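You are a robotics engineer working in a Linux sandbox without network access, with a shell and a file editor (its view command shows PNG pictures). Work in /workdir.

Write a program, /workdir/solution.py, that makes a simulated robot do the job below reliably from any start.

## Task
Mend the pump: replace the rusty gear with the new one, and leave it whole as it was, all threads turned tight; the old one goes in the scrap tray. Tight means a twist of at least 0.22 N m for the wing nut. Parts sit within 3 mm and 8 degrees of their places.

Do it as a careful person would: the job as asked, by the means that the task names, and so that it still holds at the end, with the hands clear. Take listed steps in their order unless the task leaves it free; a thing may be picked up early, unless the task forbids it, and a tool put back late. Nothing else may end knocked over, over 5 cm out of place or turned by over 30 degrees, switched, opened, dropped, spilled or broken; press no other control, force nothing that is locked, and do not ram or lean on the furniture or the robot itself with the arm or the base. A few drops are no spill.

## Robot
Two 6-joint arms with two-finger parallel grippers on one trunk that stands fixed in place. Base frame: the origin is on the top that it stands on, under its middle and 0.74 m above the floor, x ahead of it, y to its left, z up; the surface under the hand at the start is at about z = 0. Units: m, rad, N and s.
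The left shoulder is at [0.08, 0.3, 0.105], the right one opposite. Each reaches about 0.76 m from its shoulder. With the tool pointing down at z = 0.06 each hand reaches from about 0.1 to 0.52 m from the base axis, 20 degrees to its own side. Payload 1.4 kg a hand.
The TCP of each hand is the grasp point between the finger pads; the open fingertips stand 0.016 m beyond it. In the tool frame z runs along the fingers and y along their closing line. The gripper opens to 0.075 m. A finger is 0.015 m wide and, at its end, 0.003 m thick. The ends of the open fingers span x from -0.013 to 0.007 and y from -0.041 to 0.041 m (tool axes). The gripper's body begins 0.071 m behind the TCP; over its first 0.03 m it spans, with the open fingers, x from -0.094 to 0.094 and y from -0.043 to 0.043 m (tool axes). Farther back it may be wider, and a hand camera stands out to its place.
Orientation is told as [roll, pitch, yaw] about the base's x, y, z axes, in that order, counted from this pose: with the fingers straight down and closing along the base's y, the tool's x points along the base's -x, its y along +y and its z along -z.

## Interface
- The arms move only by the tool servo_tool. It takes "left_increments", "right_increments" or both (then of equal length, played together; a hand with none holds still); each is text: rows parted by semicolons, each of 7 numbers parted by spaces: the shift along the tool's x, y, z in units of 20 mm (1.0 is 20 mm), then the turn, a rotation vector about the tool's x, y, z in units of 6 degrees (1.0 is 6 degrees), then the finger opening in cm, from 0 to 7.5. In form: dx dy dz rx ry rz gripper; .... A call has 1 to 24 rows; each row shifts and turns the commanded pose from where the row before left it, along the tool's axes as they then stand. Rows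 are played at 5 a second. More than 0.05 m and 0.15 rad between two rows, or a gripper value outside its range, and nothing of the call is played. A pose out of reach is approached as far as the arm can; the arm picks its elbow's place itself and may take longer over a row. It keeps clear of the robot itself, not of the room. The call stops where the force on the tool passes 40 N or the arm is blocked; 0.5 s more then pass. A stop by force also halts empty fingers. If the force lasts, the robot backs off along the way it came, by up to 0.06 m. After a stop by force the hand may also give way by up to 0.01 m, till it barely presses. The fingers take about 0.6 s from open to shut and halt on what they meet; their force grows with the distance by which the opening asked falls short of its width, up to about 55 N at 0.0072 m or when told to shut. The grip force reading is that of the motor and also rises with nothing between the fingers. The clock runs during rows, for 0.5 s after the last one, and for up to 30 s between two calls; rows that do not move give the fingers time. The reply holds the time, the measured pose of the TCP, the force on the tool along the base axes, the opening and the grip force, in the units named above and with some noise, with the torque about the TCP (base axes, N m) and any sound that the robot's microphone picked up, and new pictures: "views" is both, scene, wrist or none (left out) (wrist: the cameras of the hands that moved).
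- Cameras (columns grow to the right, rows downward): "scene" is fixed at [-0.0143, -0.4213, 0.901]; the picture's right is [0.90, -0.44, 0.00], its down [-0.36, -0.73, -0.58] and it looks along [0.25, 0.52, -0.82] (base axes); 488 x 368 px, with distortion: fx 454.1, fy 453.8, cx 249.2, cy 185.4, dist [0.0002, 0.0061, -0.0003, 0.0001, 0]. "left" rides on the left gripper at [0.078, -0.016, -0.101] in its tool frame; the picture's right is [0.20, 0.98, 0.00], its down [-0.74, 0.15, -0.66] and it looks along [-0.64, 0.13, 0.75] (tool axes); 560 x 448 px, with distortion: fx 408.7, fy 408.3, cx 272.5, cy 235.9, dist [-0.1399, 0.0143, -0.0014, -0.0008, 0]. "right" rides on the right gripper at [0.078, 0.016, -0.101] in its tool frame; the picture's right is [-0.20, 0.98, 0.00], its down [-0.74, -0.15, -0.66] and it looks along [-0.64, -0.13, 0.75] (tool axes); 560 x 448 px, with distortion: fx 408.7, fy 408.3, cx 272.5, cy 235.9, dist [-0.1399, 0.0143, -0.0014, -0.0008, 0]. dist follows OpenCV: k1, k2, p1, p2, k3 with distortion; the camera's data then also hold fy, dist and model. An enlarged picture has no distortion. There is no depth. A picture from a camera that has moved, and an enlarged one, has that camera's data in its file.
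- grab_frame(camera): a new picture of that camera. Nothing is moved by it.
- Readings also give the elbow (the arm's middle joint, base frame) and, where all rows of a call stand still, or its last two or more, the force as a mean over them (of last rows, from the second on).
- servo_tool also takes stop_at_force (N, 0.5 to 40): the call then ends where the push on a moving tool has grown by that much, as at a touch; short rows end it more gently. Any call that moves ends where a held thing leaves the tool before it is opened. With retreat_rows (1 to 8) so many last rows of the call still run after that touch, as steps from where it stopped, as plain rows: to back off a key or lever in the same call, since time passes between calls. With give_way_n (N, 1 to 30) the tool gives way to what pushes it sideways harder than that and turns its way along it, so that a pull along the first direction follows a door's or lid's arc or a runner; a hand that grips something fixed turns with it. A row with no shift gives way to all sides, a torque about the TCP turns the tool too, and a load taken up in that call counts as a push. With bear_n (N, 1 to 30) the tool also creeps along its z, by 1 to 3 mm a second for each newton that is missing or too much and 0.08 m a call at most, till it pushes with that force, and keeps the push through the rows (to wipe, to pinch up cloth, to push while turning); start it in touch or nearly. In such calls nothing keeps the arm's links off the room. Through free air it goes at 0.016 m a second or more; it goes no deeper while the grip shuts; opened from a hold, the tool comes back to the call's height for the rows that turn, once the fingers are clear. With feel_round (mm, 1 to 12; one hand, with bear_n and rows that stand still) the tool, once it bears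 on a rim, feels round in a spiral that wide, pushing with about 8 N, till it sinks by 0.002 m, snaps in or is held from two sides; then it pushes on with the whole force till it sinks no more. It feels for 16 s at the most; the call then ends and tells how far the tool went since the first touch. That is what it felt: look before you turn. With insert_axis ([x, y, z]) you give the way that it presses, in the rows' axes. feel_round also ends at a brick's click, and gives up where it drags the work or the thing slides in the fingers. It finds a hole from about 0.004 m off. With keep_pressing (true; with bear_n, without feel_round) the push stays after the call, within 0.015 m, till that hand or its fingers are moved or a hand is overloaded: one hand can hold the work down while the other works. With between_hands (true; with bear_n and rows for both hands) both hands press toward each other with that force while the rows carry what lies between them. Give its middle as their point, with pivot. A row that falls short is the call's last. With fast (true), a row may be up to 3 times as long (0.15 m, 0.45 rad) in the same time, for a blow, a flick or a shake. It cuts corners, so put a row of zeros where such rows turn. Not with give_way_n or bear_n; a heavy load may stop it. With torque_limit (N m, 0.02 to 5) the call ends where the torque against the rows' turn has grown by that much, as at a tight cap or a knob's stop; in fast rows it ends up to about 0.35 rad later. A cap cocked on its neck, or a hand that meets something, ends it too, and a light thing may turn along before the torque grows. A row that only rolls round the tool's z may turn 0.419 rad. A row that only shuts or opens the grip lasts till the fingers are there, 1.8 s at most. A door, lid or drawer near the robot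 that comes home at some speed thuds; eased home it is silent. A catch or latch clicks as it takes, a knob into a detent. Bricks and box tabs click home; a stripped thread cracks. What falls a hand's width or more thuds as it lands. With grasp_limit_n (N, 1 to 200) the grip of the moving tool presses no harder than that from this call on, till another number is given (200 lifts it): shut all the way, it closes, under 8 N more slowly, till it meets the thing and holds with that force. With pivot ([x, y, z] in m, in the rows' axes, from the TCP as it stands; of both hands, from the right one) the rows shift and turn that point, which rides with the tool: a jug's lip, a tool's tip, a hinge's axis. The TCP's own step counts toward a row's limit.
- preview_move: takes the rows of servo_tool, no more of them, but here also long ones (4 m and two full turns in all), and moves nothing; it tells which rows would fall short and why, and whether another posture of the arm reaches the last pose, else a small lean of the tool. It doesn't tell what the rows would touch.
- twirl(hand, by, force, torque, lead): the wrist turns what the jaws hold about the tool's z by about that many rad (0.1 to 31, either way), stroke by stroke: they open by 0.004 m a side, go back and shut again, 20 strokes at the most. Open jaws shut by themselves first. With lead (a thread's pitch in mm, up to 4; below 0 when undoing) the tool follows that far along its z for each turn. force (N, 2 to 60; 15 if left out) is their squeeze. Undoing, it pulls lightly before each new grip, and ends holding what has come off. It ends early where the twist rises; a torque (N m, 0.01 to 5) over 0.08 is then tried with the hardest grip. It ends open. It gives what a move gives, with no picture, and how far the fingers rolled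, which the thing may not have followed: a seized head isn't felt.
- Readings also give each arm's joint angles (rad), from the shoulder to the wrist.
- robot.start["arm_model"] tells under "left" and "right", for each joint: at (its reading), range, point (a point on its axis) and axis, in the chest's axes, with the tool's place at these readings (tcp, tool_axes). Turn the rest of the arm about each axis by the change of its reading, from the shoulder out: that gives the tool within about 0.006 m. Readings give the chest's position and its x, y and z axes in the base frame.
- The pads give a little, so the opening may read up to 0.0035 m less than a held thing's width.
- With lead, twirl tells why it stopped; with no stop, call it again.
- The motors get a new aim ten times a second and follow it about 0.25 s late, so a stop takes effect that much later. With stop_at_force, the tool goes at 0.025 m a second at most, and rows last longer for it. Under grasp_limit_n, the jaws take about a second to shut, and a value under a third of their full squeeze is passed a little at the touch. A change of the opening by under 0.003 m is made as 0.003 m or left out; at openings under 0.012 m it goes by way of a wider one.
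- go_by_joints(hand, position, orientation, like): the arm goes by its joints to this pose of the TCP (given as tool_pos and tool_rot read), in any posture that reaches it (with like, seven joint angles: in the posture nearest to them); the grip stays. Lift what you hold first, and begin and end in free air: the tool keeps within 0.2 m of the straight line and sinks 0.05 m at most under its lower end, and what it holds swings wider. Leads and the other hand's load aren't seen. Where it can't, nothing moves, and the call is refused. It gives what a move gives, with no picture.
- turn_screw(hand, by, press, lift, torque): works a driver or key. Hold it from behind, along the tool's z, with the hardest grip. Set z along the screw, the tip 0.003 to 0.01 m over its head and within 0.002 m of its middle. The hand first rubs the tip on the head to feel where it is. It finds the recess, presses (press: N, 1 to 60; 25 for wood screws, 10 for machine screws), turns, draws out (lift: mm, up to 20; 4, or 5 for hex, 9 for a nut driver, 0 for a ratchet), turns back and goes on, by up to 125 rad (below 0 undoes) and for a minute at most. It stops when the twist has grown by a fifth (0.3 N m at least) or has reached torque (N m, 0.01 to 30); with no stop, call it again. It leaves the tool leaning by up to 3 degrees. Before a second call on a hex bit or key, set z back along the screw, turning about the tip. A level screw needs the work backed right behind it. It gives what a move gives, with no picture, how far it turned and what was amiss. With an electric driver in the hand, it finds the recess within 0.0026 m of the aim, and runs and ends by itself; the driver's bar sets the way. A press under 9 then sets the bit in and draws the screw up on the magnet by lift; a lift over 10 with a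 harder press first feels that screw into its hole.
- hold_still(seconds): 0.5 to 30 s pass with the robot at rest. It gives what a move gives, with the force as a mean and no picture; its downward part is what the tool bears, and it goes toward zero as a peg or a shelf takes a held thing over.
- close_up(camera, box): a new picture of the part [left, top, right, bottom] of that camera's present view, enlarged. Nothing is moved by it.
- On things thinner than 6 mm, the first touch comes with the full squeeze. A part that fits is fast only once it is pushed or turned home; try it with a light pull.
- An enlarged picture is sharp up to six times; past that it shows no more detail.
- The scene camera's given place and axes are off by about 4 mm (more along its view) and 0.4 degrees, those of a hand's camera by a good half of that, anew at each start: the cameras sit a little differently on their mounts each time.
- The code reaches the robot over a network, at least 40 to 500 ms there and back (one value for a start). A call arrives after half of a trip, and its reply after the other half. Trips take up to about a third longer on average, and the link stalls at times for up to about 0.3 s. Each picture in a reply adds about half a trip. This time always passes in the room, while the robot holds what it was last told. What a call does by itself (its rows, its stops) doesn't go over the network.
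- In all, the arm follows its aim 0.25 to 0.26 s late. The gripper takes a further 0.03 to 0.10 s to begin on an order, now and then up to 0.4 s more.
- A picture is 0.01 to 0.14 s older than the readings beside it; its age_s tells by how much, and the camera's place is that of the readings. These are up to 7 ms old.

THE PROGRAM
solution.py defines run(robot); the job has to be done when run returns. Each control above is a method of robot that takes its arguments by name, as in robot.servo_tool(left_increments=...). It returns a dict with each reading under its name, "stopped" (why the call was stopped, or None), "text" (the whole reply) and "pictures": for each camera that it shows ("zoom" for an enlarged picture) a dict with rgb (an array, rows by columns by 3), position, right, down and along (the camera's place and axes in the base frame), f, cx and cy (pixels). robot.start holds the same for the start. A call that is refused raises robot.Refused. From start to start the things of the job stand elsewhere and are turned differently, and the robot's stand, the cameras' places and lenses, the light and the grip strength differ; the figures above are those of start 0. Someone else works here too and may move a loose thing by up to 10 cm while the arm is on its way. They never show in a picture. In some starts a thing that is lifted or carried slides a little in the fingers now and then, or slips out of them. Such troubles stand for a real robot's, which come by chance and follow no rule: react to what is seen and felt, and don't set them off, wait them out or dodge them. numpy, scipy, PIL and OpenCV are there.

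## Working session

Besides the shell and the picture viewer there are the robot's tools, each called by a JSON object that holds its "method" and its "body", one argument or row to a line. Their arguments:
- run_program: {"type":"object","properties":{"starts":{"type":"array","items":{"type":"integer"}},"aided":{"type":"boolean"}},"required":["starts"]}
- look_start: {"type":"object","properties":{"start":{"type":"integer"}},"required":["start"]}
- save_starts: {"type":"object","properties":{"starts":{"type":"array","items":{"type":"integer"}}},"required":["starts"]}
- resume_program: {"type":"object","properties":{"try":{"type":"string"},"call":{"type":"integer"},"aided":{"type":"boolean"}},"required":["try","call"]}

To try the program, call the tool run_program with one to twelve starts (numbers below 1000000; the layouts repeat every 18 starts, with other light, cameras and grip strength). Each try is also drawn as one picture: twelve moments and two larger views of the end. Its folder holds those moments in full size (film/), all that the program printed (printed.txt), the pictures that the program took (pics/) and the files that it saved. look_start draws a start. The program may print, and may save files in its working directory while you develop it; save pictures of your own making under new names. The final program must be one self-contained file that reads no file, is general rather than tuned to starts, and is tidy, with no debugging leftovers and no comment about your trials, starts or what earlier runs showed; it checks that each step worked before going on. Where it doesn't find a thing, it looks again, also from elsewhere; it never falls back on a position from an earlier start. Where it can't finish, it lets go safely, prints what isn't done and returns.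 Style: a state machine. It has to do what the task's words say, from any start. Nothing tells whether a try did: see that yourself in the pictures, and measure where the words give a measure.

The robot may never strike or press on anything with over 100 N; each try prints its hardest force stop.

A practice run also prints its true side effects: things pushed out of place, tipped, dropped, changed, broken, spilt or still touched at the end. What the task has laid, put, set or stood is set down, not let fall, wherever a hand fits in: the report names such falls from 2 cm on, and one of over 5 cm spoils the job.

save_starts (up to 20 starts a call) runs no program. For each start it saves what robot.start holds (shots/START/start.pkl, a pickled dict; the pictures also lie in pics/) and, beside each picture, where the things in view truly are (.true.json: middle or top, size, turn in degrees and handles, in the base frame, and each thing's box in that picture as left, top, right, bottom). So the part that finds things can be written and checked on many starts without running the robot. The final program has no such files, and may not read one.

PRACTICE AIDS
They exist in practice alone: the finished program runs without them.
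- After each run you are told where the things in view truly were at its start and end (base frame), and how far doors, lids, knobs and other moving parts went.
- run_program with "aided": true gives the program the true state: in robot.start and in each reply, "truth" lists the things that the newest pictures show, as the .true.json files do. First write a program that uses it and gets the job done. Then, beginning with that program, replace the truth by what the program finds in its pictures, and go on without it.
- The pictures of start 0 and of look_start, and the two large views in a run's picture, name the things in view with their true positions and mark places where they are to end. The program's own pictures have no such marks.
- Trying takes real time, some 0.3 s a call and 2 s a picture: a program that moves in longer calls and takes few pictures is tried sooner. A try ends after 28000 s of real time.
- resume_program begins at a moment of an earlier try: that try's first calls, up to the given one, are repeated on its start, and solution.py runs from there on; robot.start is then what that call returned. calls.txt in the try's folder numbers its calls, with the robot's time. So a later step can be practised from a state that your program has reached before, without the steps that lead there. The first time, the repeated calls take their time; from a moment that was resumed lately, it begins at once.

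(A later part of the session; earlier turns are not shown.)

View /workdir/runs/027_start216/film.png

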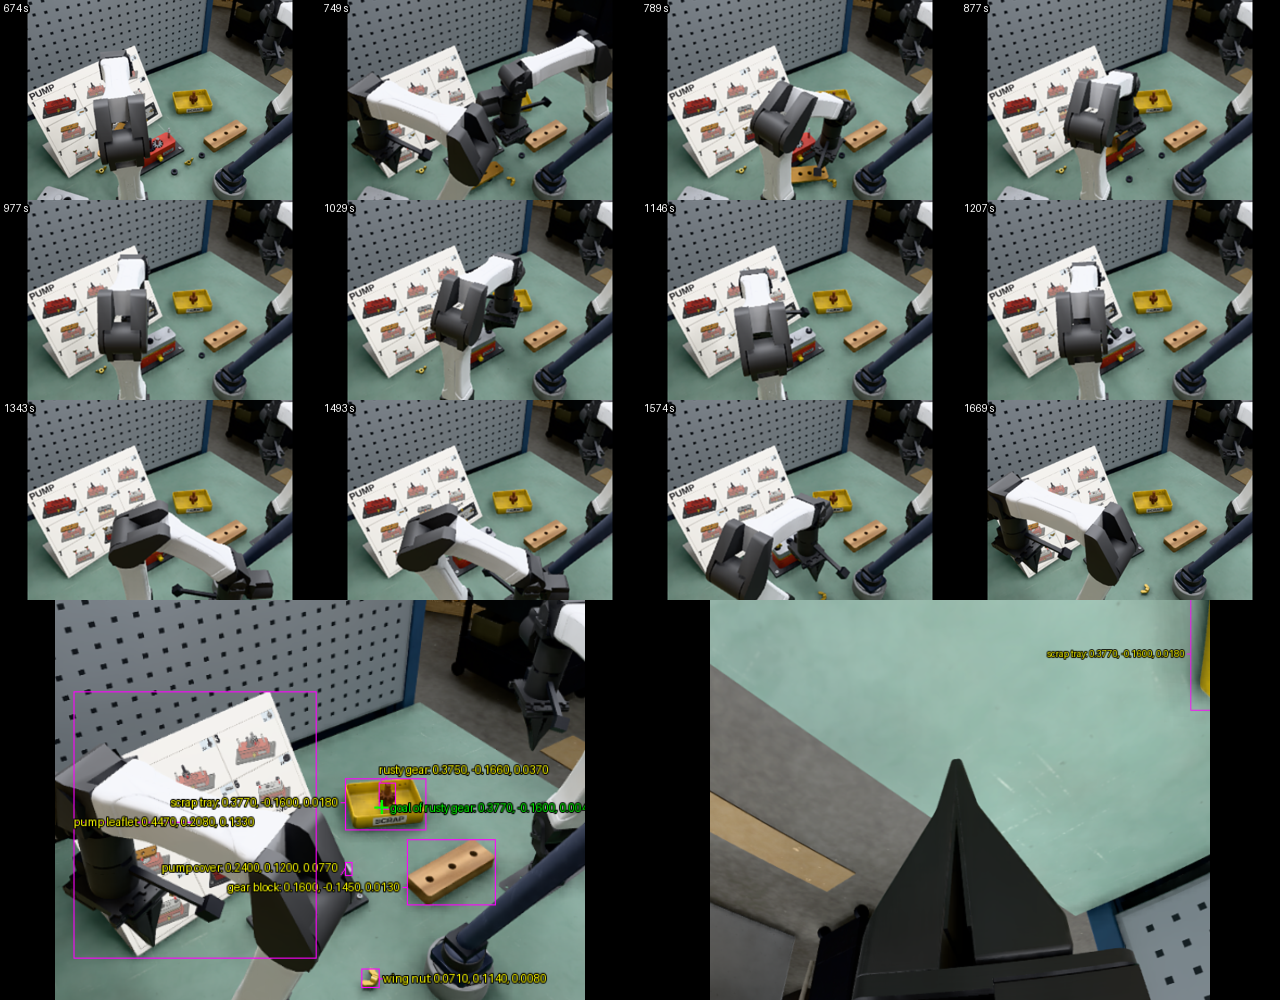

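```bash
cd /workdir; grep -n "SHOVE" runs/027_start216/log.txt | head -20; awk 'NR>=400' runs/027_start216/log.txt | cut -c1-170 | grep -v sight | head -150
```

```text
14:SHOVE wear plate  
52:SHOVE wear plate  
367:SHOVE wing nut  
389:SHOVE wing nut  
410:SHOVE wing nut  
431:SHOVE wing nut  
453:SHOVE wing nut  
475:SHOVE wing nut  
497:SHOVE wing nut  
519:SHOVE wing nut  
541:SHOVE wing nut  
561:SHOVE wing nut  
581:SHOVE wing nut  
CHOOSE wing nut  
SEARCH wing nut  
 #234 l t1274 n16 [-15.6 156.5 174.3] y-118.2 t8.1 lag[-0.2 -0.9 0.7] F[0.2 1.0 -0.8] Tz-0.06 w0.0/0  
 #235 l t1279 n15 [-46.4 154.7 177.9] y-58.2 t7.8 lag[2.5 0.1 1.1] F[0.0 1.8 -1.0] Tz-0.06 w0.0/0  
 #237 l t1286 n26 [4.0 128.8 176.1] y-177.9 t7.9 lag[2.7 0.9 -0.0] F[-1.2 1.8 -1.5] Tz0.03 w0.0/0  
    seek wing nut [-44.8 105.7 11.4] y140.2 t62.0 T118 2.6s
CHOOSE wing nut  
SHOVE wing nut  
 #238 l t1294 n13 [-57.7 97.0 49.2] y-179.9 t0.4 lag[1.9 0.5 1.7] F[1.1 1.0 0.0] Tz-0.04 w0.0/0  
 #239 l t1294 n1 [-58.3 96.9 47.4] y-179.8 t0.2 lag[1.3 0.3 -0.1] F[1.0 1.9 0.9] Tz0.00 w0.0/0  
 #240 l t1298 n12 [-59.7 95.7 18.1] y-179.8 t0.1 lag[-0.1 -0.9 0.5] F[0.7 -0.5 0.0] Tz-0.01 w0.0/0 {'stop': 6.0} 
 #241 l t1302 n17 [-39.2 100.2 16.8] y-179.8 t3.5 lag[-1.2 -2.2 -0.8] F[0.6 2.7 0.9] Tz-0.01 w0.0/0 {'stop': 9.0} @16 force
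 #242 l t1304 n8 [-31.5 101.7 17.0] y-179.6 t5.7 lag[-10.5 -5.2 -0.6] F[-6.0 0.4 8.8] Tz0.03 w0.0/0 {'stop': 13.0} 
 #243 l t1305 n1 [-34.5 101.4 16.8] y-180.0 t3.6 lag[-1.9 -2.5 -0.8] F[2.0 2.0 1.0] Tz-0.03 w0.0/0  
 #244 l t1309 n15 [-31.8 103.1 49.9] y-179.7 t3.2 lag[0.8 -0.8 -2.7] F[0.4 -0.6 -2.3] Tz0.02 w0.0/0 {'stop': 10.0} 
WEIGH wing nut   it had to be pushed
RECOVER wing nut  
CHOOSE wing nut  
SEARCH wing nut  
 #245 l t1314 n20 [7.0 168.3 172.8] y-112.6 t10.1 lag[0.9 1.0 1.3] F[0.3 -1.2 1.9] Tz-0.02 w0.0/0  
 #246 l t1318 n12 [-25.7 160.6 177.7] y-52.2 t10.4 lag[0.3 0.0 2.0] F[0.7 0.3 -0.6] Tz-0.04 w0.0/0  
 #248 l t1325 n25 [24.9 139.7 176.4] y-172.4 t10.3 lag[0.5 -0.4 1.1] F[-0.7 0.1 0.1] Tz0.03 w0.0/0  
    seek wing nut [-40.3 111.1 11.4] y152.0 t62.0 T118 3.8s
CHOOSE wing nut  
SHOVE wing nut  
 #249 l t1333 n13 [-60.2 119.7 48.8] y-150.3 t0.7 lag[2.1 -1.1 1.3] F[0.3 -0.3 1.2] Tz-0.03 w0.0/0  
 #250 l t1334 n1 [-61.6 121.3 47.4] y-150.0 t0.1 lag[0.7 0.4 -0.2] F[0.0 -0.4 1.0] Tz0.00 w0.0/0  
 #251 l t1338 n12 [-61.7 120.4 18.0] y-149.8 t0.1 lag[0.6 -0.4 0.4] F[0.0 1.2 1.4] Tz0.05 w0.0/0 {'stop': 6.0} 
 #252 l t1340 n17 [-56.6 120.9 16.9] y-149.5 t1.6 lag[-2.0 0.0 -0.7] F[0.3 0.7 -0.3] Tz0.01 w0.0/0 {'stop': 9.0} @8 force
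 #253 l t1343 n13 [-48.7 119.8 17.1] y-148.7 t5.1 lag[-1.8 -1.1 -0.5] F[0.7 1.7 1.5] Tz0.04 w0.0/0 {'stop': 13.0} @12 force
 #254 l t1346 n10 [-48.0 119.2 17.3] y-147.6 t9.0 lag[-1.4 -1.7 -0.3] F[1.0 2.9 0.4] Tz0.00 w0.0/0 {'stop': 13.0} @8 force
 #255 l t1346 n1 [-57.1 119.3 18.4] y-147.8 t8.5 lag[1.5 -1.6 0.8] F[1.0 1.5 -0.7] Tz-0.01 w0.0/0  
 #256 l t1350 n15 [-54.2 120.5 51.9] y-147.5 t8.5 lag[4.4 -0.4 -0.7] F[-0.1 0.7 -2.2] Tz0.01 w0.0/0 {'stop': 10.0} 
WEIGH wing nut   it had to be pushed
RECOVER wing nut  
CHOOSE wing nut  
SEARCH wing nut  
 #257 l t1356 n18 [-1.5 161.6 173.2] y-114.1 t9.2 lag[0.4 -1.3 0.7] F[-0.9 -1.2 1.9] Tz0.01 w0.0/0  
 #258 l t1360 n15 [-32.7 160.0 176.9] y-54.3 t10.1 lag[0.6 0.3 1.3] F[0.4 0.5 -0.1] Tz-0.03 w0.0/0  
 #260 l t1367 n26 [17.7 135.5 176.7] y-174.5 t9.1 lag[1.8 0.9 1.0] F[-0.3 1.5 -1.0] Tz0.01 w0.0/0  
    seek wing nut [-32.2 110.8 11.4] y145.5 t62.0 T118 2.0s
CHOOSE wing nut  
SHOVE wing nut  
 #261 l t1373 n11 [-42.1 101.4 48.8] y179.5 t0.7 lag[3.7 -0.1 1.2] F[1.7 1.0 -0.6] Tz-0.03 w0.0/0  
 #262 l t1374 n1 [-46.5 100.9 47.7] y-179.7 t0.2 lag[-0.7 -0.5 0.1] F[0.5 -1.5 0.8] Tz-0.05 w0.0/0  
 #263 l t1377 n12 [-46.8 100.9 18.9] y-179.7 t0.3 lag[-1.0 -0.5 1.3] F[0.7 -0.3 1.4] Tz0.00 w0.0/0 {'stop': 6.0} 
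 #264 l t1378 n1 [-46.6 101.9 16.7] y-179.8 t0.3 lag[-0.8 0.5 -0.9] F[-0.5 -1.2 3.4] Tz0.01 w0.0/0  
 #265 l t1379 n1 [-46.0 101.7 16.8] y-179.7 t0.3 lag[-0.2 0.3 -0.8] F[-1.0 -0.4 1.4] Tz0.00 w0.0/0  
 #266 l t1383 n17 [-12.6 121.4 17.3] y-179.8 t0.7 lag[-1.5 -0.0 -0.3] F[-0.9 -0.4 0.6] Tz0.01 w0.0/0 {'stop': 9.0} 
 #267 l t1384 n1 [-21.3 117.6 16.8] y179.7 t0.7 lag[0.3 2.1 -0.7] F[1.8 1.2 0.3] Tz-0.01 w0.0/0  
 #268 l t1388 n15 [-22.0 115.8 50.6] y179.8 t0.7 lag[-0.4 0.2 -2.0] F[0.9 -1.3 -1.2] Tz-0.03 w0.0/0 {'stop': 10.0} 
WEIGH wing nut   it had to be pushed
RECOVER wing nut  
CHOOSE wing nut  
SEARCH wing nut  
 #269 l t1393 n22 [27.4 205.4 161.3] y-109.5 t18.2 lag[0.4 -0.3 -0.4] F[-0.4 0.2 1.0] Tz0.05 w0.0/0  
 #270 l t1397 n11 [-20.4 161.0 178.2] y-49.3 t11.7 lag[1.1 0.7 -1.5] F[-0.4 1.6 -2.2] Tz-0.01 w0.0/0  
 #271 l t1402 n19 [36.5 139.7 178.6] y-169.3 t11.5 lag[-0.3 -0.1 -0.7] F[1.0 0.5 -1.5] Tz0.05 w0.0/0  
    seek wing nut [-16.1 128.0 11.4] y-175.1 t62.0 T118 3.0s
CHOOSE wing nut  
SHOVE wing nut  
 #272 l t1410 n14 [-39.2 128.9 48.9] y179.7 t17.8 lag[2.2 0.0 0.2] F[0.5 -0.1 1.1] Tz-0.05 w0.0/0  
 #273 l t1411 n1 [-42.1 129.8 47.2] y179.8 t18.1 lag[-0.8 0.9 -1.5] F[0.7 -1.3 0.4] Tz-0.01 w0.0/0  
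 #274 l t1412 n1 [-42.0 128.4 48.5] y-180.0 t18.2 lag[-0.7 -0.5 -0.2] F[-0.6 0.1 -1.5] Tz-0.01 w0.0/0  
 #275 l t1415 n12 [-40.9 128.2 19.8] y-179.6 t18.1 lag[0.4 -0.7 1.1] F[-0.6 0.7 1.5] Tz0.01 w0.0/0 {'stop': 6.0} 
 #276 l t1416 n1 [-41.3 129.2 18.1] y-180.0 t18.0 lag[-0.0 0.4 -0.7] F[0.0 1.8 0.2] Tz0.00 w0.0/0  
 #277 l t1420 n17 [-3.9 137.5 19.0] y-179.8 t17.7 lag[-1.2 -1.7 0.3] F[-1.3 -1.1 0.5] Tz-0.01 w0.0/0 {'stop': 9.0} 
 #278 l t1421 n1 [-14.8 137.1 18.6] y179.9 t17.8 lag[-0.4 0.9 -0.1] F[1.2 2.5 0.5] Tz-0.03 w0.0/0  
 #279 l t1425 n15 [-16.0 136.1 52.9] y179.9 t18.0 lag[-1.6 -0.1 -0.8] F[0.5 1.2 -2.3] Tz0.02 w0.0/0 {'stop': 10.0} 
WEIGH wing nut   it had to be pushed
RECOVER wing nut  
CHOOSE wing nut  
SEARCH wing nut  
 #281 l t1434 n29 [27.6 174.7 180.0] y-103.5 t16.3 lag[-2.8 -0.2 0.5] F[-0.2 -0.6 -0.2] Tz-0.03 w0.0/0  
 #282 l t1437 n10 [-4.7 165.4 179.8] y-42.9 t15.0 lag[-1.0 1.5 0.2] F[-0.4 0.1 0.1] Tz0.00 w0.0/0  
 #283 l t1442 n19 [53.0 149.9 178.9] y-163.6 t13.7 lag[-3.0 0.2 -0.3] F[0.0 -0.2 0.1] Tz0.01 w0.0/0  
    seek wing nut [7.0 144.0 11.4] y-161.4 t62.0 T118 2.4s
CHOOSE wing nut  
SHOVE wing nut  
 #284 l t1449 n13 [-7.1 165.9 48.0] y150.5 t0.2 lag[-1.3 0.5 0.5] F[0.5 0.2 0.5] Tz0.00 w0.0/0  
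 #285 l t1450 n1 [-5.8 165.0 47.4] y149.7 t0.0 lag[-0.1 -0.4 -0.2] F[-0.5 0.6 1.4] Tz0.08 w0.0/0  
 #286 l t1453 n12 [-4.0 165.2 17.1] y149.6 t0.1 lag[1.7 -0.2 -0.5] F[-1.5 -0.6 0.9] Tz0.00 w0.0/0 {'stop': 6.0} 
 #287 l t1454 n1 [-6.4 165.6 16.9] y149.7 t0.3 lag[-0.6 0.2 -0.7] F[1.2 1.0 -0.8] Tz0.01 w0.0/0  
 #288 l t1455 n1 [-5.8 164.9 17.6] y150.2 t0.2 lag[-0.1 -0.5 0.0] F[0.0 0.6 -0.5] Tz-0.01 w0.0/0  
 #289 l t1459 n17 [22.6 137.8 18.2] y150.4 t0.5 lag[0.0 0.7 0.6] F[-0.6 2.7 -0.6] Tz-0.01 w0.0/0 {'stop': 9.0} 
 #290 l t1460 n1 [13.8 144.0 18.5] y149.9 t0.3 lag[-0.2 -1.6 0.9] F[-0.3 -1.7 -0.5] Tz-0.02 w0.0/0  
 #291 l t1464 n15 [13.5 144.6 52.9] y150.1 t0.3 lag[-0.5 -1.1 0.3] F[-0.1 0.1 -1.3] Tz0.02 w0.0/0 {'stop': 10.0} 
WEIGH wing nut   it had to be pushed
RECOVER wing nut  
CHOOSE wing nut  
SEARCH wing nut  
 #293 l t1472 n29 [43.5 187.0 166.7] y-97.6 t15.3 lag[-1.4 -1.4 1.1] F[0.5 0.5 -1.4] Tz-0.04 w0.0/0  
 #294 l t1476 n13 [19.7 177.7 170.9] y-36.9 t17.4 lag[0.2 -0.3 1.1] F[-0.1 -0.3 1.0] Tz-0.04 w0.0/0  
 #295 l t1483 n22 [64.4 171.2 170.3] y-157.9 t17.2 lag[-1.9 -1.1 0.9] F[-1.1 0.7 1.4] Tz0.00 w0.0/0  
    seek wing nut [23.7 121.8 8.0] y-177.0 t90.0 T90 2.8s
CHOOSE wing nut  
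SHOVE wing nut  
 #296 l t1489 n10 [-2.8 149.6 48.4] y-179.4 t0.3 lag[0.5 -0.1 0.9] F[0.2 -1.3 0.3] Tz0.01 w0.0/0  
 #297 l t1493 n12 [-3.2 149.7 18.7] y-179.5 t0.3 lag[0.0 -0.0 1.1] F[0.8 -0.4 1.3] Tz-0.02 w0.0/0 {'stop': 6.0} 
 #298 l t1494 n1 [-3.6 150.2 17.5] y-179.9 t0.2 lag[-0.3 0.5 -0.1] F[1.8 0.9 0.0] Tz0.02 w0.0/0  
 #299 l t1497 n17 [9.8 143.1 16.8] y-179.3 t2.2 lag[-1.7 1.9 -0.7] F[-0.6 -0.6 1.2] Tz-0.02 w0.0/0 {'stop': 9.0} @12 force
 #300 l t1499 n10 [11.5 142.6 16.8] y-178.6 t4.2 lag[-1.3 2.2 -0.8] F[-0.7 -1.4 2.0] Tz0.01 w0.0/0 {'stop': 13.0} @6 force
 #301 l t1501 n9 [12.3 142.4 17.1] y-177.4 t7.9 lag[-0.9 2.2 -0.5] F[0.8 0.8 0.9] Tz-0.03 w0.0/0 {'stop': 13.0} @8 force
 #302 l t1502 n1 [2.9 148.0 17.2] y-177.7 t7.8 lag[0.1 1.8 -0.4] F[-0.5 -2.7 0.5] Tz-0.02 w0.0/0  
 #303 l t1506 n15 [4.8 144.5 51.8] y-177.1 t7.7 lag[2.1 -1.7 -0.7] F[-0.2 0.2 -1.4] Tz0.03 w0.0/0 {'stop': 10.0} 
WEIGH wing nut   it had to be pushed
RECOVER wing nut  
CHOOSE wing nut  
SEARCH wing nut  
 #304 l t1512 n21 [46.9 184.3 168.1] y-97.2 t14.3 lag[-0.1 0.0 1.2] F[0.8 0.7 -0.6] Tz-0.05 w0.0/0  
 #305 l t1516 n13 [21.0 170.7 173.7] y-36.4 t15.6 lag[0.4 -0.4 2.0] F[0.3 0.1 0.8] Tz-0.03 w0.0/0  
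 #306 l t1521 n22 [70.8 168.4 172.7] y-157.3 t16.3 lag[1.4 0.1 2.0] F[-0.6 0.7 1.6] Tz0.04 w0.0/0  
    seek wing nut [25.6 119.9 8.0] y-172.6 t90.0 T90 2.6s
CHOOSE wing nut  
SHOVE wing nut  
 #307 l t1528 n12 [-1.2 122.5 49.1] y179.6 t0.9 lag[3.3 -0.1 1.5] F[0.9 -0.2 0.8] Tz-0.03 w0.0/0  
 #308 l t1529 n1 [-4.8 122.9 46.9] y180.0 t0.4 lag[-0.4 0.3 -0.7] F[0.7 1.1 -1.1] Tz-0.04 w0.0/0  
 #309 l t1532 n12 [-4.4 122.8 17.5] y-179.9 t0.4 lag[0.0 0.2 -0.1] F[0.5 -0.6 0.5] Tz-0.01 w0.0/0 {'stop': 6.0} 
 #310 l t1536 n17 [32.5 132.1 17.1] y-179.6 t0.3 lag[-1.7 -0.8 -0.5] F[-1.7 -0.2 0.4] Tz-0.02 w0.0/0 {'stop': 9.0} 
 #311 l t1537 n1 [24.4 131.1 16.9] y-180.0 t0.6 lag[1.8 1.3 -0.7] F[1.9 1.7 -1.8] Tz-0.07 w0.0/0  
 #312 l t1541 n15 [22.5 129.0 50.5] y-180.0 t0.2 lag[0.0 -0.9 -2.1] F[0.0 -1.5 -1.2] Tz0.01 w0.0/0 {'stop': 10.0} 
WEIGH wing nut   it had to be pushed
RECOVER wing nut  
CHOOSE wing nut  
SEARCH wing nut  
 #314 l t1549 n26 [60.2 166.9 178.8] y-88.8 t14.8 lag[-1.7 -1.7 -0.8] F[-1.1 -1.2 0.1] Tz0.02 w0.0/0  
 #315 l t1552 n10 [30.4 149.2 178.0] y-28.9 t12.8 lag[-0.7 -0.2 -1.4] F[-0.4 0.3 -0.3] Tz-0.04 w0.0/0  
 #316 l t1557 n19 [89.7 150.0 178.2] y-149.1 t12.6 lag[-3.2 -0.6 -0.9] F[0.4 -1.3 0.4] Tz0.01 w0.0/0  
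    seek wing nut [49.6 124.3 8.0] y156.1 t90.0 T90 10.3s
CHOOSE wing nut  
SHOVE wing nut  
 #318 l t1576 n27 [81.3 142.9 47.8] y-0.2 t0.4 lag[-0.9 -0.7 -0.0] F[-0.4 0.2 0.3] Tz-0.01 w0.0/0  
 #319 l t1577 n1 [82.4 144.5 46.6] y0.3 t0.2 lag[-0.1 0.5 -1.0] F[0.3 -1.1 0.5] Tz0.03 w0.0/0  
 #320 l t1580 n13 [82.9 144.8 17.1] y0.4 t0.3 lag[0.4 0.8 -0.5] F[-0.3 -0.2 0.9] Tz-0.01 w0.0/0 {'stop': 6.0} 
 #321 l t1584 n16 [45.0 134.4 16.6] y-0.1 t0.4 lag[1.2 0.7 -1.0] F[1.1 -0.6 0.5] Tz-0.03 w0.0/0 {'stop': 9.0} 
 #322 l t1585 n1 [56.6 137.1 16.7] y0.4 t0.3 lag[1.1 0.4 -0.9] F[0.7 0.0 1.4] Tz0.02 w0.0/0  
 #323 l t1589 n15 [56.3 137.7 49.9] y0.3 t0.3 lag[0.9 1.0 -2.8] F[-1.0 -0.2 -0.6] Tz0.00 w0.0/0 {'stop': 10.0} 
WEIGH wing nut   it had to be pushed
RECOVER wing nut  
CHOOSE wing nut  
SEARCH wing nut  
 #324 l t1594 n20 [27.6 180.8 165.7] y-103.8 t13.6 lag[-1.5 0.3 -2.5] F[-0.5 -0.3 -0.8] Tz0.02 w0.0/0  
 #325 l t1597 n10 [-0.6 172.6 170.4] y-43.9 t14.3 lag[-1.4 1.3 -2.2] F[0.4 -0.1 0.0] Tz-0.05 w0.0/0  
 #326 l t1604 n23 [47.4 159.3 170.6] y-164.4 t14.3 lag[-2.1 0.4 -1.7] F[-0.6 0.3 0.5] Tz0.02 w0.0/0  
    seek wing nut [39.6 119.8 8.0] y154.7 t90.0 T90 10.3s
CHOOSE wing nut  
SHOVE wing nut  
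 #327 l t1618 n12 [18.5 144.8 46.2] y150.7 t0.6 lag[0.9 0.4 -1.4] F[0.8 0.4 0.9] Tz0.03 w0.0/0  
 #328 l t1619 n1 [17.4 144.5 46.4] y149.7 t0.4 lag[-0.2 0.0 -1.2] F[-0.3 2.4 0.2] Tz0.05 w0.0/0  
 #329 l t1622 n12 [17.2 144.5 17.3] y149.5 t0.4 lag[-0.4 0.1 -0.3] F[0.7 -0.2 1.7] Tz0.02 w0.0/0 {'stop': 6.0} 
```

```bash
cd /workdir; cat src/d_arm.py src/e_hand.py
```

```text
# ---------------------------------------------------------------- the arms

class Chain:
    """Kinematics of one arm (a swivel, three parallel hinges, a side hinge and a roll) from its description."""

    def __init__(self, start, hand):
        model, chest = start['arm_model'][hand], np.array(start['chest position'])
        self.joints = [i for i, axis in enumerate(model['axis']) if norm(axis) > 0.5]
        self.rest, self.limits = np.array(model['at'])[self.joints], np.array(model['range'])[self.joints]
        self.points, self.axes = np.array(model['point'])[self.joints] + chest, unit(model['axis'])[self.joints]
        u, _, v = np.linalg.svd(np.array(model['tool_axes']).T)
        self.tool = frame(model['tcp'] + chest, u @ v)
        askew = np.arcsin(self.axes[5] @ self.axes[3]) * np.sign(np.cross(self.axes[5], self.axes[4]) @ self.axes[3])
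        square = nudged(np.eye(4), np.r_[0, 0, 0, self.axes[4] * askew], self.points[4])
        self.axes[5], self.points[5] = square[:3, :3] @ self.axes[5], apply(square, self.points[5])
        self.tool, self.rest[4] = square @ self.tool, self.rest[4] + askew
        self.base = self.points[0] * (1, 1, 0)
        self.wrist = self.points[5] + self.axes[5] * ((self.points[4] - self.points[5]) @ self.axes[5])
        side = self.axes[4] * np.sign(self.axes[4, 0])
        self.wrist_axes = np.array([side, self.axes[1], np.cross(side, self.axes[1])]).T

    def forward(self, q):
        """The tool's pose, its Jacobian and the joints' places."""
        R, t, axes, points = np.eye(3), np.zeros(3), [], []
        for axis, point, angle in zip(self.axes, self.points, q - self.rest):
            axes.append(R @ axis)
            points.append(R @ point + t)
            step = turn(axis * angle)
            t, R = t + R @ (point - step @ point), R @ step
        pose, axes, points = frame(t, R) @ self.tool, np.array(axes), np.array(points)
        return pose, np.vstack([np.cross(axes, pose[:3, 3] - points).T, axes.T]), points

    def bearing(self, point):
        return float(np.arctan2(point[1] - self.base[1], point[0] - self.base[0]))

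    def in_plane(self, point):
        return complex(norm((point - self.base)[:2]), point[2])

    def solve(self, pose):
        """Joint angles for a pose, elbow up and whatever the limits; None if it is too far away."""
        move = pose @ inv(self.tool)
        wrist = apply(move, self.wrist)
        swivel = self.bearing(wrist) - self.bearing(self.wrist)
        R = self.wrist_axes.T @ about_z(-swivel) @ move[:3, :3] @ self.wrist_axes
        pitch, roll = np.arctan2(R[0, 2], R[2, 2]), np.arctan2(R[1, 0], R[1, 1])
        side = np.arcsin(np.clip(-R[1, 2], -1, 1))
        shoulder, elbow, hinge = (self.in_plane(point) for point in self.points[1:4])
        upper, fore = elbow - shoulder, hinge - elbow
        span = self.in_plane(wrist) - (self.in_plane(self.wrist) - hinge) * np.exp(-1j * pitch) - shoulder
        cosine = (abs(upper) ** 2 + abs(span) ** 2 - abs(fore) ** 2) / (2 * abs(upper) * abs(span))
        if abs(cosine) > 0.995:
            return None
        lifted = abs(upper) * np.exp(1j * (np.angle(span) + np.arccos(cosine)))
        first, second = np.angle(upper / lifted), np.angle(fore / (span - lifted))
        signs = np.sign([self.axes[0, 2], 1, 1, 1, self.axes[4, 0], self.axes[5, 2]])
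        return self.rest + signs * (swivel, first, second - first, pitch - second, side, roll)

    def slack(self, q):
        """How far the tightest joint is from its end, in rad; below 0 if out of reach."""
        return -1.0 if q is None else float(np.minimum(q - self.limits[:, 0], self.limits[:, 1] - q).min())


def tool_pose(position, yaw, lean=0.0):
    """Fingers down and turned by yaw; lean tips them away from the hand's camera."""
    return frame(position, about_z(yaw) @ about_y(-lean) @ FINGERS_DOWN)


def measure_mount(picture, tool, opening):
    """Where a hand's camera truly sits in the tool frame, from the fingers' outline in its picture."""
    view, fingers = View(picture), finger_model(opening)
    view.pose = inv(tool) @ view.pose
    view.hidden[int(0.83 * view.height):] = True
    start, _ = slide(view, fingers, np.eye(4), 9 * MM)
    fit = refine(view, fingers, start, spread(3, 0.2), reaches=(14, 8, 4, 2.5, 2.5), prior=np.eye(4))
    return inv(fit.pose) @ view.pose if fit.holds else view.pose


WIDE, PADS, ROOM = 75 * MM, (0, 0, 11 * MM), 0.05


class Hand:
    """An arm with its gripper and camera. It takes and gives true poses, and learns what its readings are off by.

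    errors holds six joint offsets, a shift of the base, a shift of the tool, and what is left at this posture.
    """
    LOCAL = spread(0.9, 0.3)

    def __init__(self, robot, side):
        self.robot, self.side = robot, side
        self.chain = Chain(robot.start, side)
        self.errors, self.read = np.zeros(18), None
        self.note(robot.start)
        self.aim, self.trim, self.sag, self.opening = self.read, np.zeros(6), 0.0, min(self.width, WIDE)
        self.mount = measure_mount(robot.start['pictures'][side], self.read, self.width)
        joints, shifts = np.multiply((1, 0.9, 0.7, 2.2, 1.7, 3), DEG), np.multiply((8, 8, 3, 1.3, 1, 1), MM)
        roots = np.diag(np.r_[joints, shifts, np.zeros(6)])
        roots[6:9, :6] = -self.slopes()[:3, :6] @ roots[:6, :6]
        self.doubt = roots @ roots.T
        self.doubt[12:, 12:] = self.LOCAL
        self.errors[8:10] = -2 * MM, -1.9 * MM

    def note(self, reply):
        def value(name):
            return np.array(reply[self.side + '_' + name])
        before = self.read
        self.read = frame(value('tool_pos'), Rotation.from_euler('xyz', value('tool_rot')).as_matrix() @ FINGERS_DOWN)
        self.angles = self.chain.solve(self.read)
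        if self.angles is None:
            self.angles = value('joint angles')[self.chain.joints]
        self.width, self.force, self.torque = float(value('width')), value('force'), value('ft_torque')
        self.stopped, self.picture = reply.get('stopped'), reply.get('pictures', {}).get(self.side)
        self.touched = "on the row's line" in (self.stopped or '')
        if before is not None:
            way = gap(before, self.read)
            kept = 0.9 * np.exp(-norm(way[:3]) / 0.15 - norm(way[3:]) / 1.5)
            self.errors[12:] *= kept
            self.doubt[12:] *= kept
            self.doubt[:, 12:] *= kept
            self.doubt[12:, 12:] += (1 - kept ** 2) * self.LOCAL

    def pose_at(self, angles):
        T = self.chain.forward(angles + self.errors[:6])[0]
        T = shifted(T, self.errors[6:9] + T[:3, :3] @ self.errors[9:12])
        return nudged(T, self.errors[12:], T[:3, 3])

    @property
    def pose(self):
        return self.pose_at(self.angles)

    @property
    def aimed(self):
        """The joint angles that the arm was last sent to."""
        angles = self.chain.solve(nudged(self.aim, -self.trim, self.aim[:3, 3]))
        return self.angles if angles is None else angles

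    @property
    def goal(self):
        return self.pose_at(self.aimed)

    def angles_for(self, pose):
        T = nudged(pose, -self.errors[12:], pose[:3, 3])
        angles = self.chain.solve(shifted(T, -self.errors[6:9] - T[:3, :3] @ self.errors[9:12]))
        return None if angles is None else angles - self.errors[:6]

    def bulk(self, angles):
        """Points round the forearm and the wrist's motors at a posture."""
        elbow, hinge, side = self.chain.forward(angles)[2][2:5]
        centres, radii = np.vstack([np.linspace(elbow, hinge, 9), side]), np.r_[np.full(8, 26), 38, 56] * MM
        return (centres[:, None] + radii[:, None, None] * SIGHTS[100::4]).reshape(-1, 3)

    def room(self, *poses):
        """How far the joints stay from their ends at all these poses; below 0 if one is out of reach."""
        return min(self.chain.slack(self.angles_for(pose)) for pose in poses)

    def within_reach(self, pose, lean=28, inward=0.3, room=ROOM, pivot=PADS):
        """This pose or else one that leans outward, and then is drawn in, as little as will do; None if none does."""
        outward = unit((pose[:3, 3] - self.chain.base) * (1, 1, 0))
        changes = [(angle, inward and max(angle - 20, 0) * 5 * MM) for angle in range(lean)]
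        for angle, drawn in changes + [(lean, drawn) for drawn in np.arange(0.04, inward, 0.012)]:
            other = nudged(pose, np.r_[-outward * drawn, np.cross(outward, UP) * angle * DEG], apply(pose, pivot))
            if self.room(other) >= room:
                return other
        return None

    def facing(self, point, yaw, distance):
        """A pose from which the camera has a point well in view, that far beyond the fingers."""
        ahead = np.array([-0.25, 0, 1]) * distance
        pose = tool_pose(point, yaw) @ frame(-ahead)
        eased = self.within_reach(pose, pivot=ahead)
        return pose if eased is None else eased

    def withdrawn(self, angles, height, reach=np.inf):
        """This posture with the tool raised to at least that height and drawn in to at most that reach."""
        pose = self.pose_at(angles)
        out = (pose[:3, 3] - self.chain.base) * (1, 1, 0)
        shift = UP * max(height - pose[2, 3], 0) - unit(out) * max(norm(out) - reach, 0)
        other = self.within_reach(shifted(pose, shift)) if norm(shift) > 4 * MM else None
        return angles if other is None else self.angles_for(other)

    def posture(self, bearing, reach, height, roll, lean):
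        """Joint angles from the tool's place round the arm's foot; the angles, in degrees, count outward."""
        bearing, roll = np.multiply((bearing, roll), np.sign(self.chain.base[1]) * DEG)
        R = about_z(bearing) @ about_y(-lean * DEG) @ about_z(roll) @ FINGERS_DOWN
        return self.chain.solve(frame(self.chain.base + about_z(bearing) @ (reach, 0, height), R))

    def slopes(self):
        """How the true pose changes with the errors."""
        T, jacobian, _ = self.chain.forward(self.angles + self.errors[:6])
        return np.hstack([jacobian, np.eye(6)[:, :3], np.vstack([T[:3, :3], np.zeros((3, 3))]), np.eye(6)])

    def snapshot(self):
        """The camera's present picture with the readings that go with it."""
        if self.picture is None:
            self.picture = self.robot.grab_frame(camera=self.side)['pictures'][self.side]
        return self.picture, self.angles, self.width

    def view(self, snapshot=None):
        picture, angles, width = snapshot or self.snapshot()
        view, pose = View(picture), self.pose_at(angles)
        view.pose = pose @ self.mount
        view.hidden[int(0.83 * view.height):] = True
        hide(view, finger_model(width), pose, 4)
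        return view

    def sight(self, model, pose, others=()):
        """Correct the errors by a look at something whose pose is known; tells whether it was seen."""
        view, slopes, here = self.view(), self.slopes(), self.pose
        doubt = slopes @ self.doubt @ slopes.T
        middle = np.mean([prism.middle for prism in model], 0)
        distance = norm(apply(pose, middle) - here[:3, 3])
        span = 3 * np.sqrt(np.trace(doubt[:3, :3]) + np.trace(doubt[3:, 3:]) * distance ** 2)
        start, _ = slide(view, model, pose, span + 3 * MM, others, middle)
        fit = refine(view, model, start, doubt, apply(inv(pose), here[:3, 3]), others, (12, 8, 5, 3, 2.5), pose)
        if fit.score < 0.38 or fit.edges < 60:
            return False
        gain = self.doubt @ slopes.T @ np.linalg.inv(doubt)
        self.errors += gain @ gap(here, pose @ inv(fit.pose) @ here)
        self.doubt += gain @ (fit.doubt - doubt) @ gain.T
        return True

    def play(self, steps, look=False, **options):
        """Play steps of (joint angles, opening); None keeps either as it is. Tells why it stopped, if it did."""
        rows, longest = [(self.aim, self.opening)], np.array([48 * MM, 0.145]) * (3 if options.get('fast') else 1)
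        for angles, opening in steps:
            before, held = rows[-1]
            aim = before if angles is None else self.chain.forward(angles)[0]
            aims = self.line(before, aim if angles is None else nudged(aim, self.trim, aim[:3, 3]), *longest)
            rows += [(aim, held if opening is None else float(np.clip(opening, 0, WIDE))) for aim in aims]
        for first in range(1, len(rows), 24):
            more = first + 24 < len(rows)
            reached = self.send(rows[first:first + 24], **options, **({'views': 'wrist'} if look and not more else {}))
            if more and not reached:
                return self.stopped or 'the arm fell short'
        return self.stopped if steps else None

    def send(self, rows, **options):
        """One call with rows of (aim, opening); tells whether all were played in full."""
        aims, lines = [self.aim, *(aim for aim, _ in rows)], []
        for before, (aim, opening) in zip(aims, rows):
            move = inv(before) @ aim
            numbers = np.r_[move[:3, 3] / 0.02, turn_vector(move[:3, :3]) / (6 * DEG), opening * 100]
            lines.append(' '.join(f'{number:.5f}' for number in numbers))
        reply = self.robot.servo_tool(**{self.side + '_increments': ';'.join(lines)}, **options)
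        self.note(reply)
        self.aim, self.opening = rows[-1]
        short = bool(self.stopped) or 'out of reach' in reply['text']
        if self.touched:
            way = unit(aims[-1][:3, 3] - aims[0][:3, 3])
            self.aim = min(aims, key=lambda aim: norm(gap(aim, self.read) * (1, 1, 1, 0.1, 0.1, 0.1)))
            self.aim = shifted(self.aim, way * (way @ (self.read - self.aim)[:3, 3]))
        elif short or 'bear_n' in options:
            self.aim = self.read
        return not short

    def steps(self, poses, opening=None):
        """Steps through these poses, each brought within the joints' ranges."""
        steps = []
        for pose in poses:
            eased = self.within_reach(pose, 10, 0, ROOM / 2)
            angles = self.angles_for(pose if eased is None else eased)
            if angles is not None:
                steps.append((np.clip(angles, self.chain.limits[:, 0] + 0.02, self.chain.limits[:, 1] - 0.02), opening))
        return steps

    def line(self, start, end, stride=25 * MM, angle=0.1):
        way = gap(start, end)
        count = int(np.ceil(max(norm(way[:3]) / stride, norm(way[3:]) / angle, 1)))
        return [blend(start, end, (i + 1) / count) for i in range(count)]

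    def sweep(self, start, end):
        """Joint angles for rows that go evenly from one posture to another."""
        count = 1
        while True:
            way = np.linspace(start, end, count + 1)
            poses = [self.chain.forward(angles)[0] for angles in way]
            moves = np.array([gap(a, b) for a, b in zip(poses, poses[1:])])
            excess = (np.linalg.norm(moves.reshape(-1, 2, 3), axis=2) / (0.032, 0.12)).max()
            if excess <= 1:
                return list(way[1:])
            count = int(count * excess) + 1

    def move(self, pose, opening=None, stride=25 * MM, **options):
        return self.play(self.steps(self.line(self.goal, pose, stride), opening), **options)

    def settle(self, pose, within=0.8 * MM, tries=3):
        """Go to a pose close by, and aim off for what the soft joints leave undone; back off at a touch."""
        for _ in range(tries):
            miss = gap(self.pose, pose)
            if norm(miss[:3]) < within and norm(miss[3:]) < within / 0.08:
                break
            goal, trim, force = self.goal, self.trim, self.force
            self.trim = trim + gap(self.pose, goal)
            if self.play(self.steps(self.line(goal, pose))) or norm(self.force - force) > 16:
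                self.trim = trim
                self.play(self.steps([goal]))
                break

    def press(self, pose, force):
        """Go straight toward a pose till something is in the way; tells how far short of it the tool stays.

        The joints' friction feels like a touch too, so a touch counts only if a harder push gains nothing.
        """
        way, short = unit((pose - self.pose)[:3, 3]), np.inf
        for push in force + np.array([0, 4, 4, 5, 6, 7]):
            self.move(pose, stride=2.5 * MM, stop_at_force=float(push))
            before, short = short, way @ (pose - self.pose)[:3, 3]
            if not self.touched or before - short < 1.2 * MM:
                break
        return short

    def relax(self):
        """Stop pushing down."""
        if self.goal[2, 3] < self.pose[2, 3]:
            self.move(shifted(self.goal, UP * (self.pose - self.goal)[2, 3]))

    def bear(self, sag):
        """Allow for a load that pulls the arm down by so much, and bends it in a way not yet seen."""
        self.doubt[12:, 12:] += self.LOCAL * abs(sag - self.sag) / (5 * MM)
        self.trim, self.sag = self.trim + np.r_[UP * (sag - self.sag), 0, 0, 0], sag

    def regain(self):
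        """In free air: if the arm stands far from its aim or its goal, take where it stands for the aim."""
        miss = gap(self.read, self.aim)
        if norm(miss[:3]) > 12 * MM or norm(miss[3:]) > 2 * DEG or norm(gap(self.pose, self.goal)[:3]) > 9 * MM:
            self.aim, self.trim = self.read, np.r_[UP * self.sag, 0, 0, 0]

    def grip(self, opening, rows=2, **options):
        return self.play([(None, opening)] * rows, **options)
```

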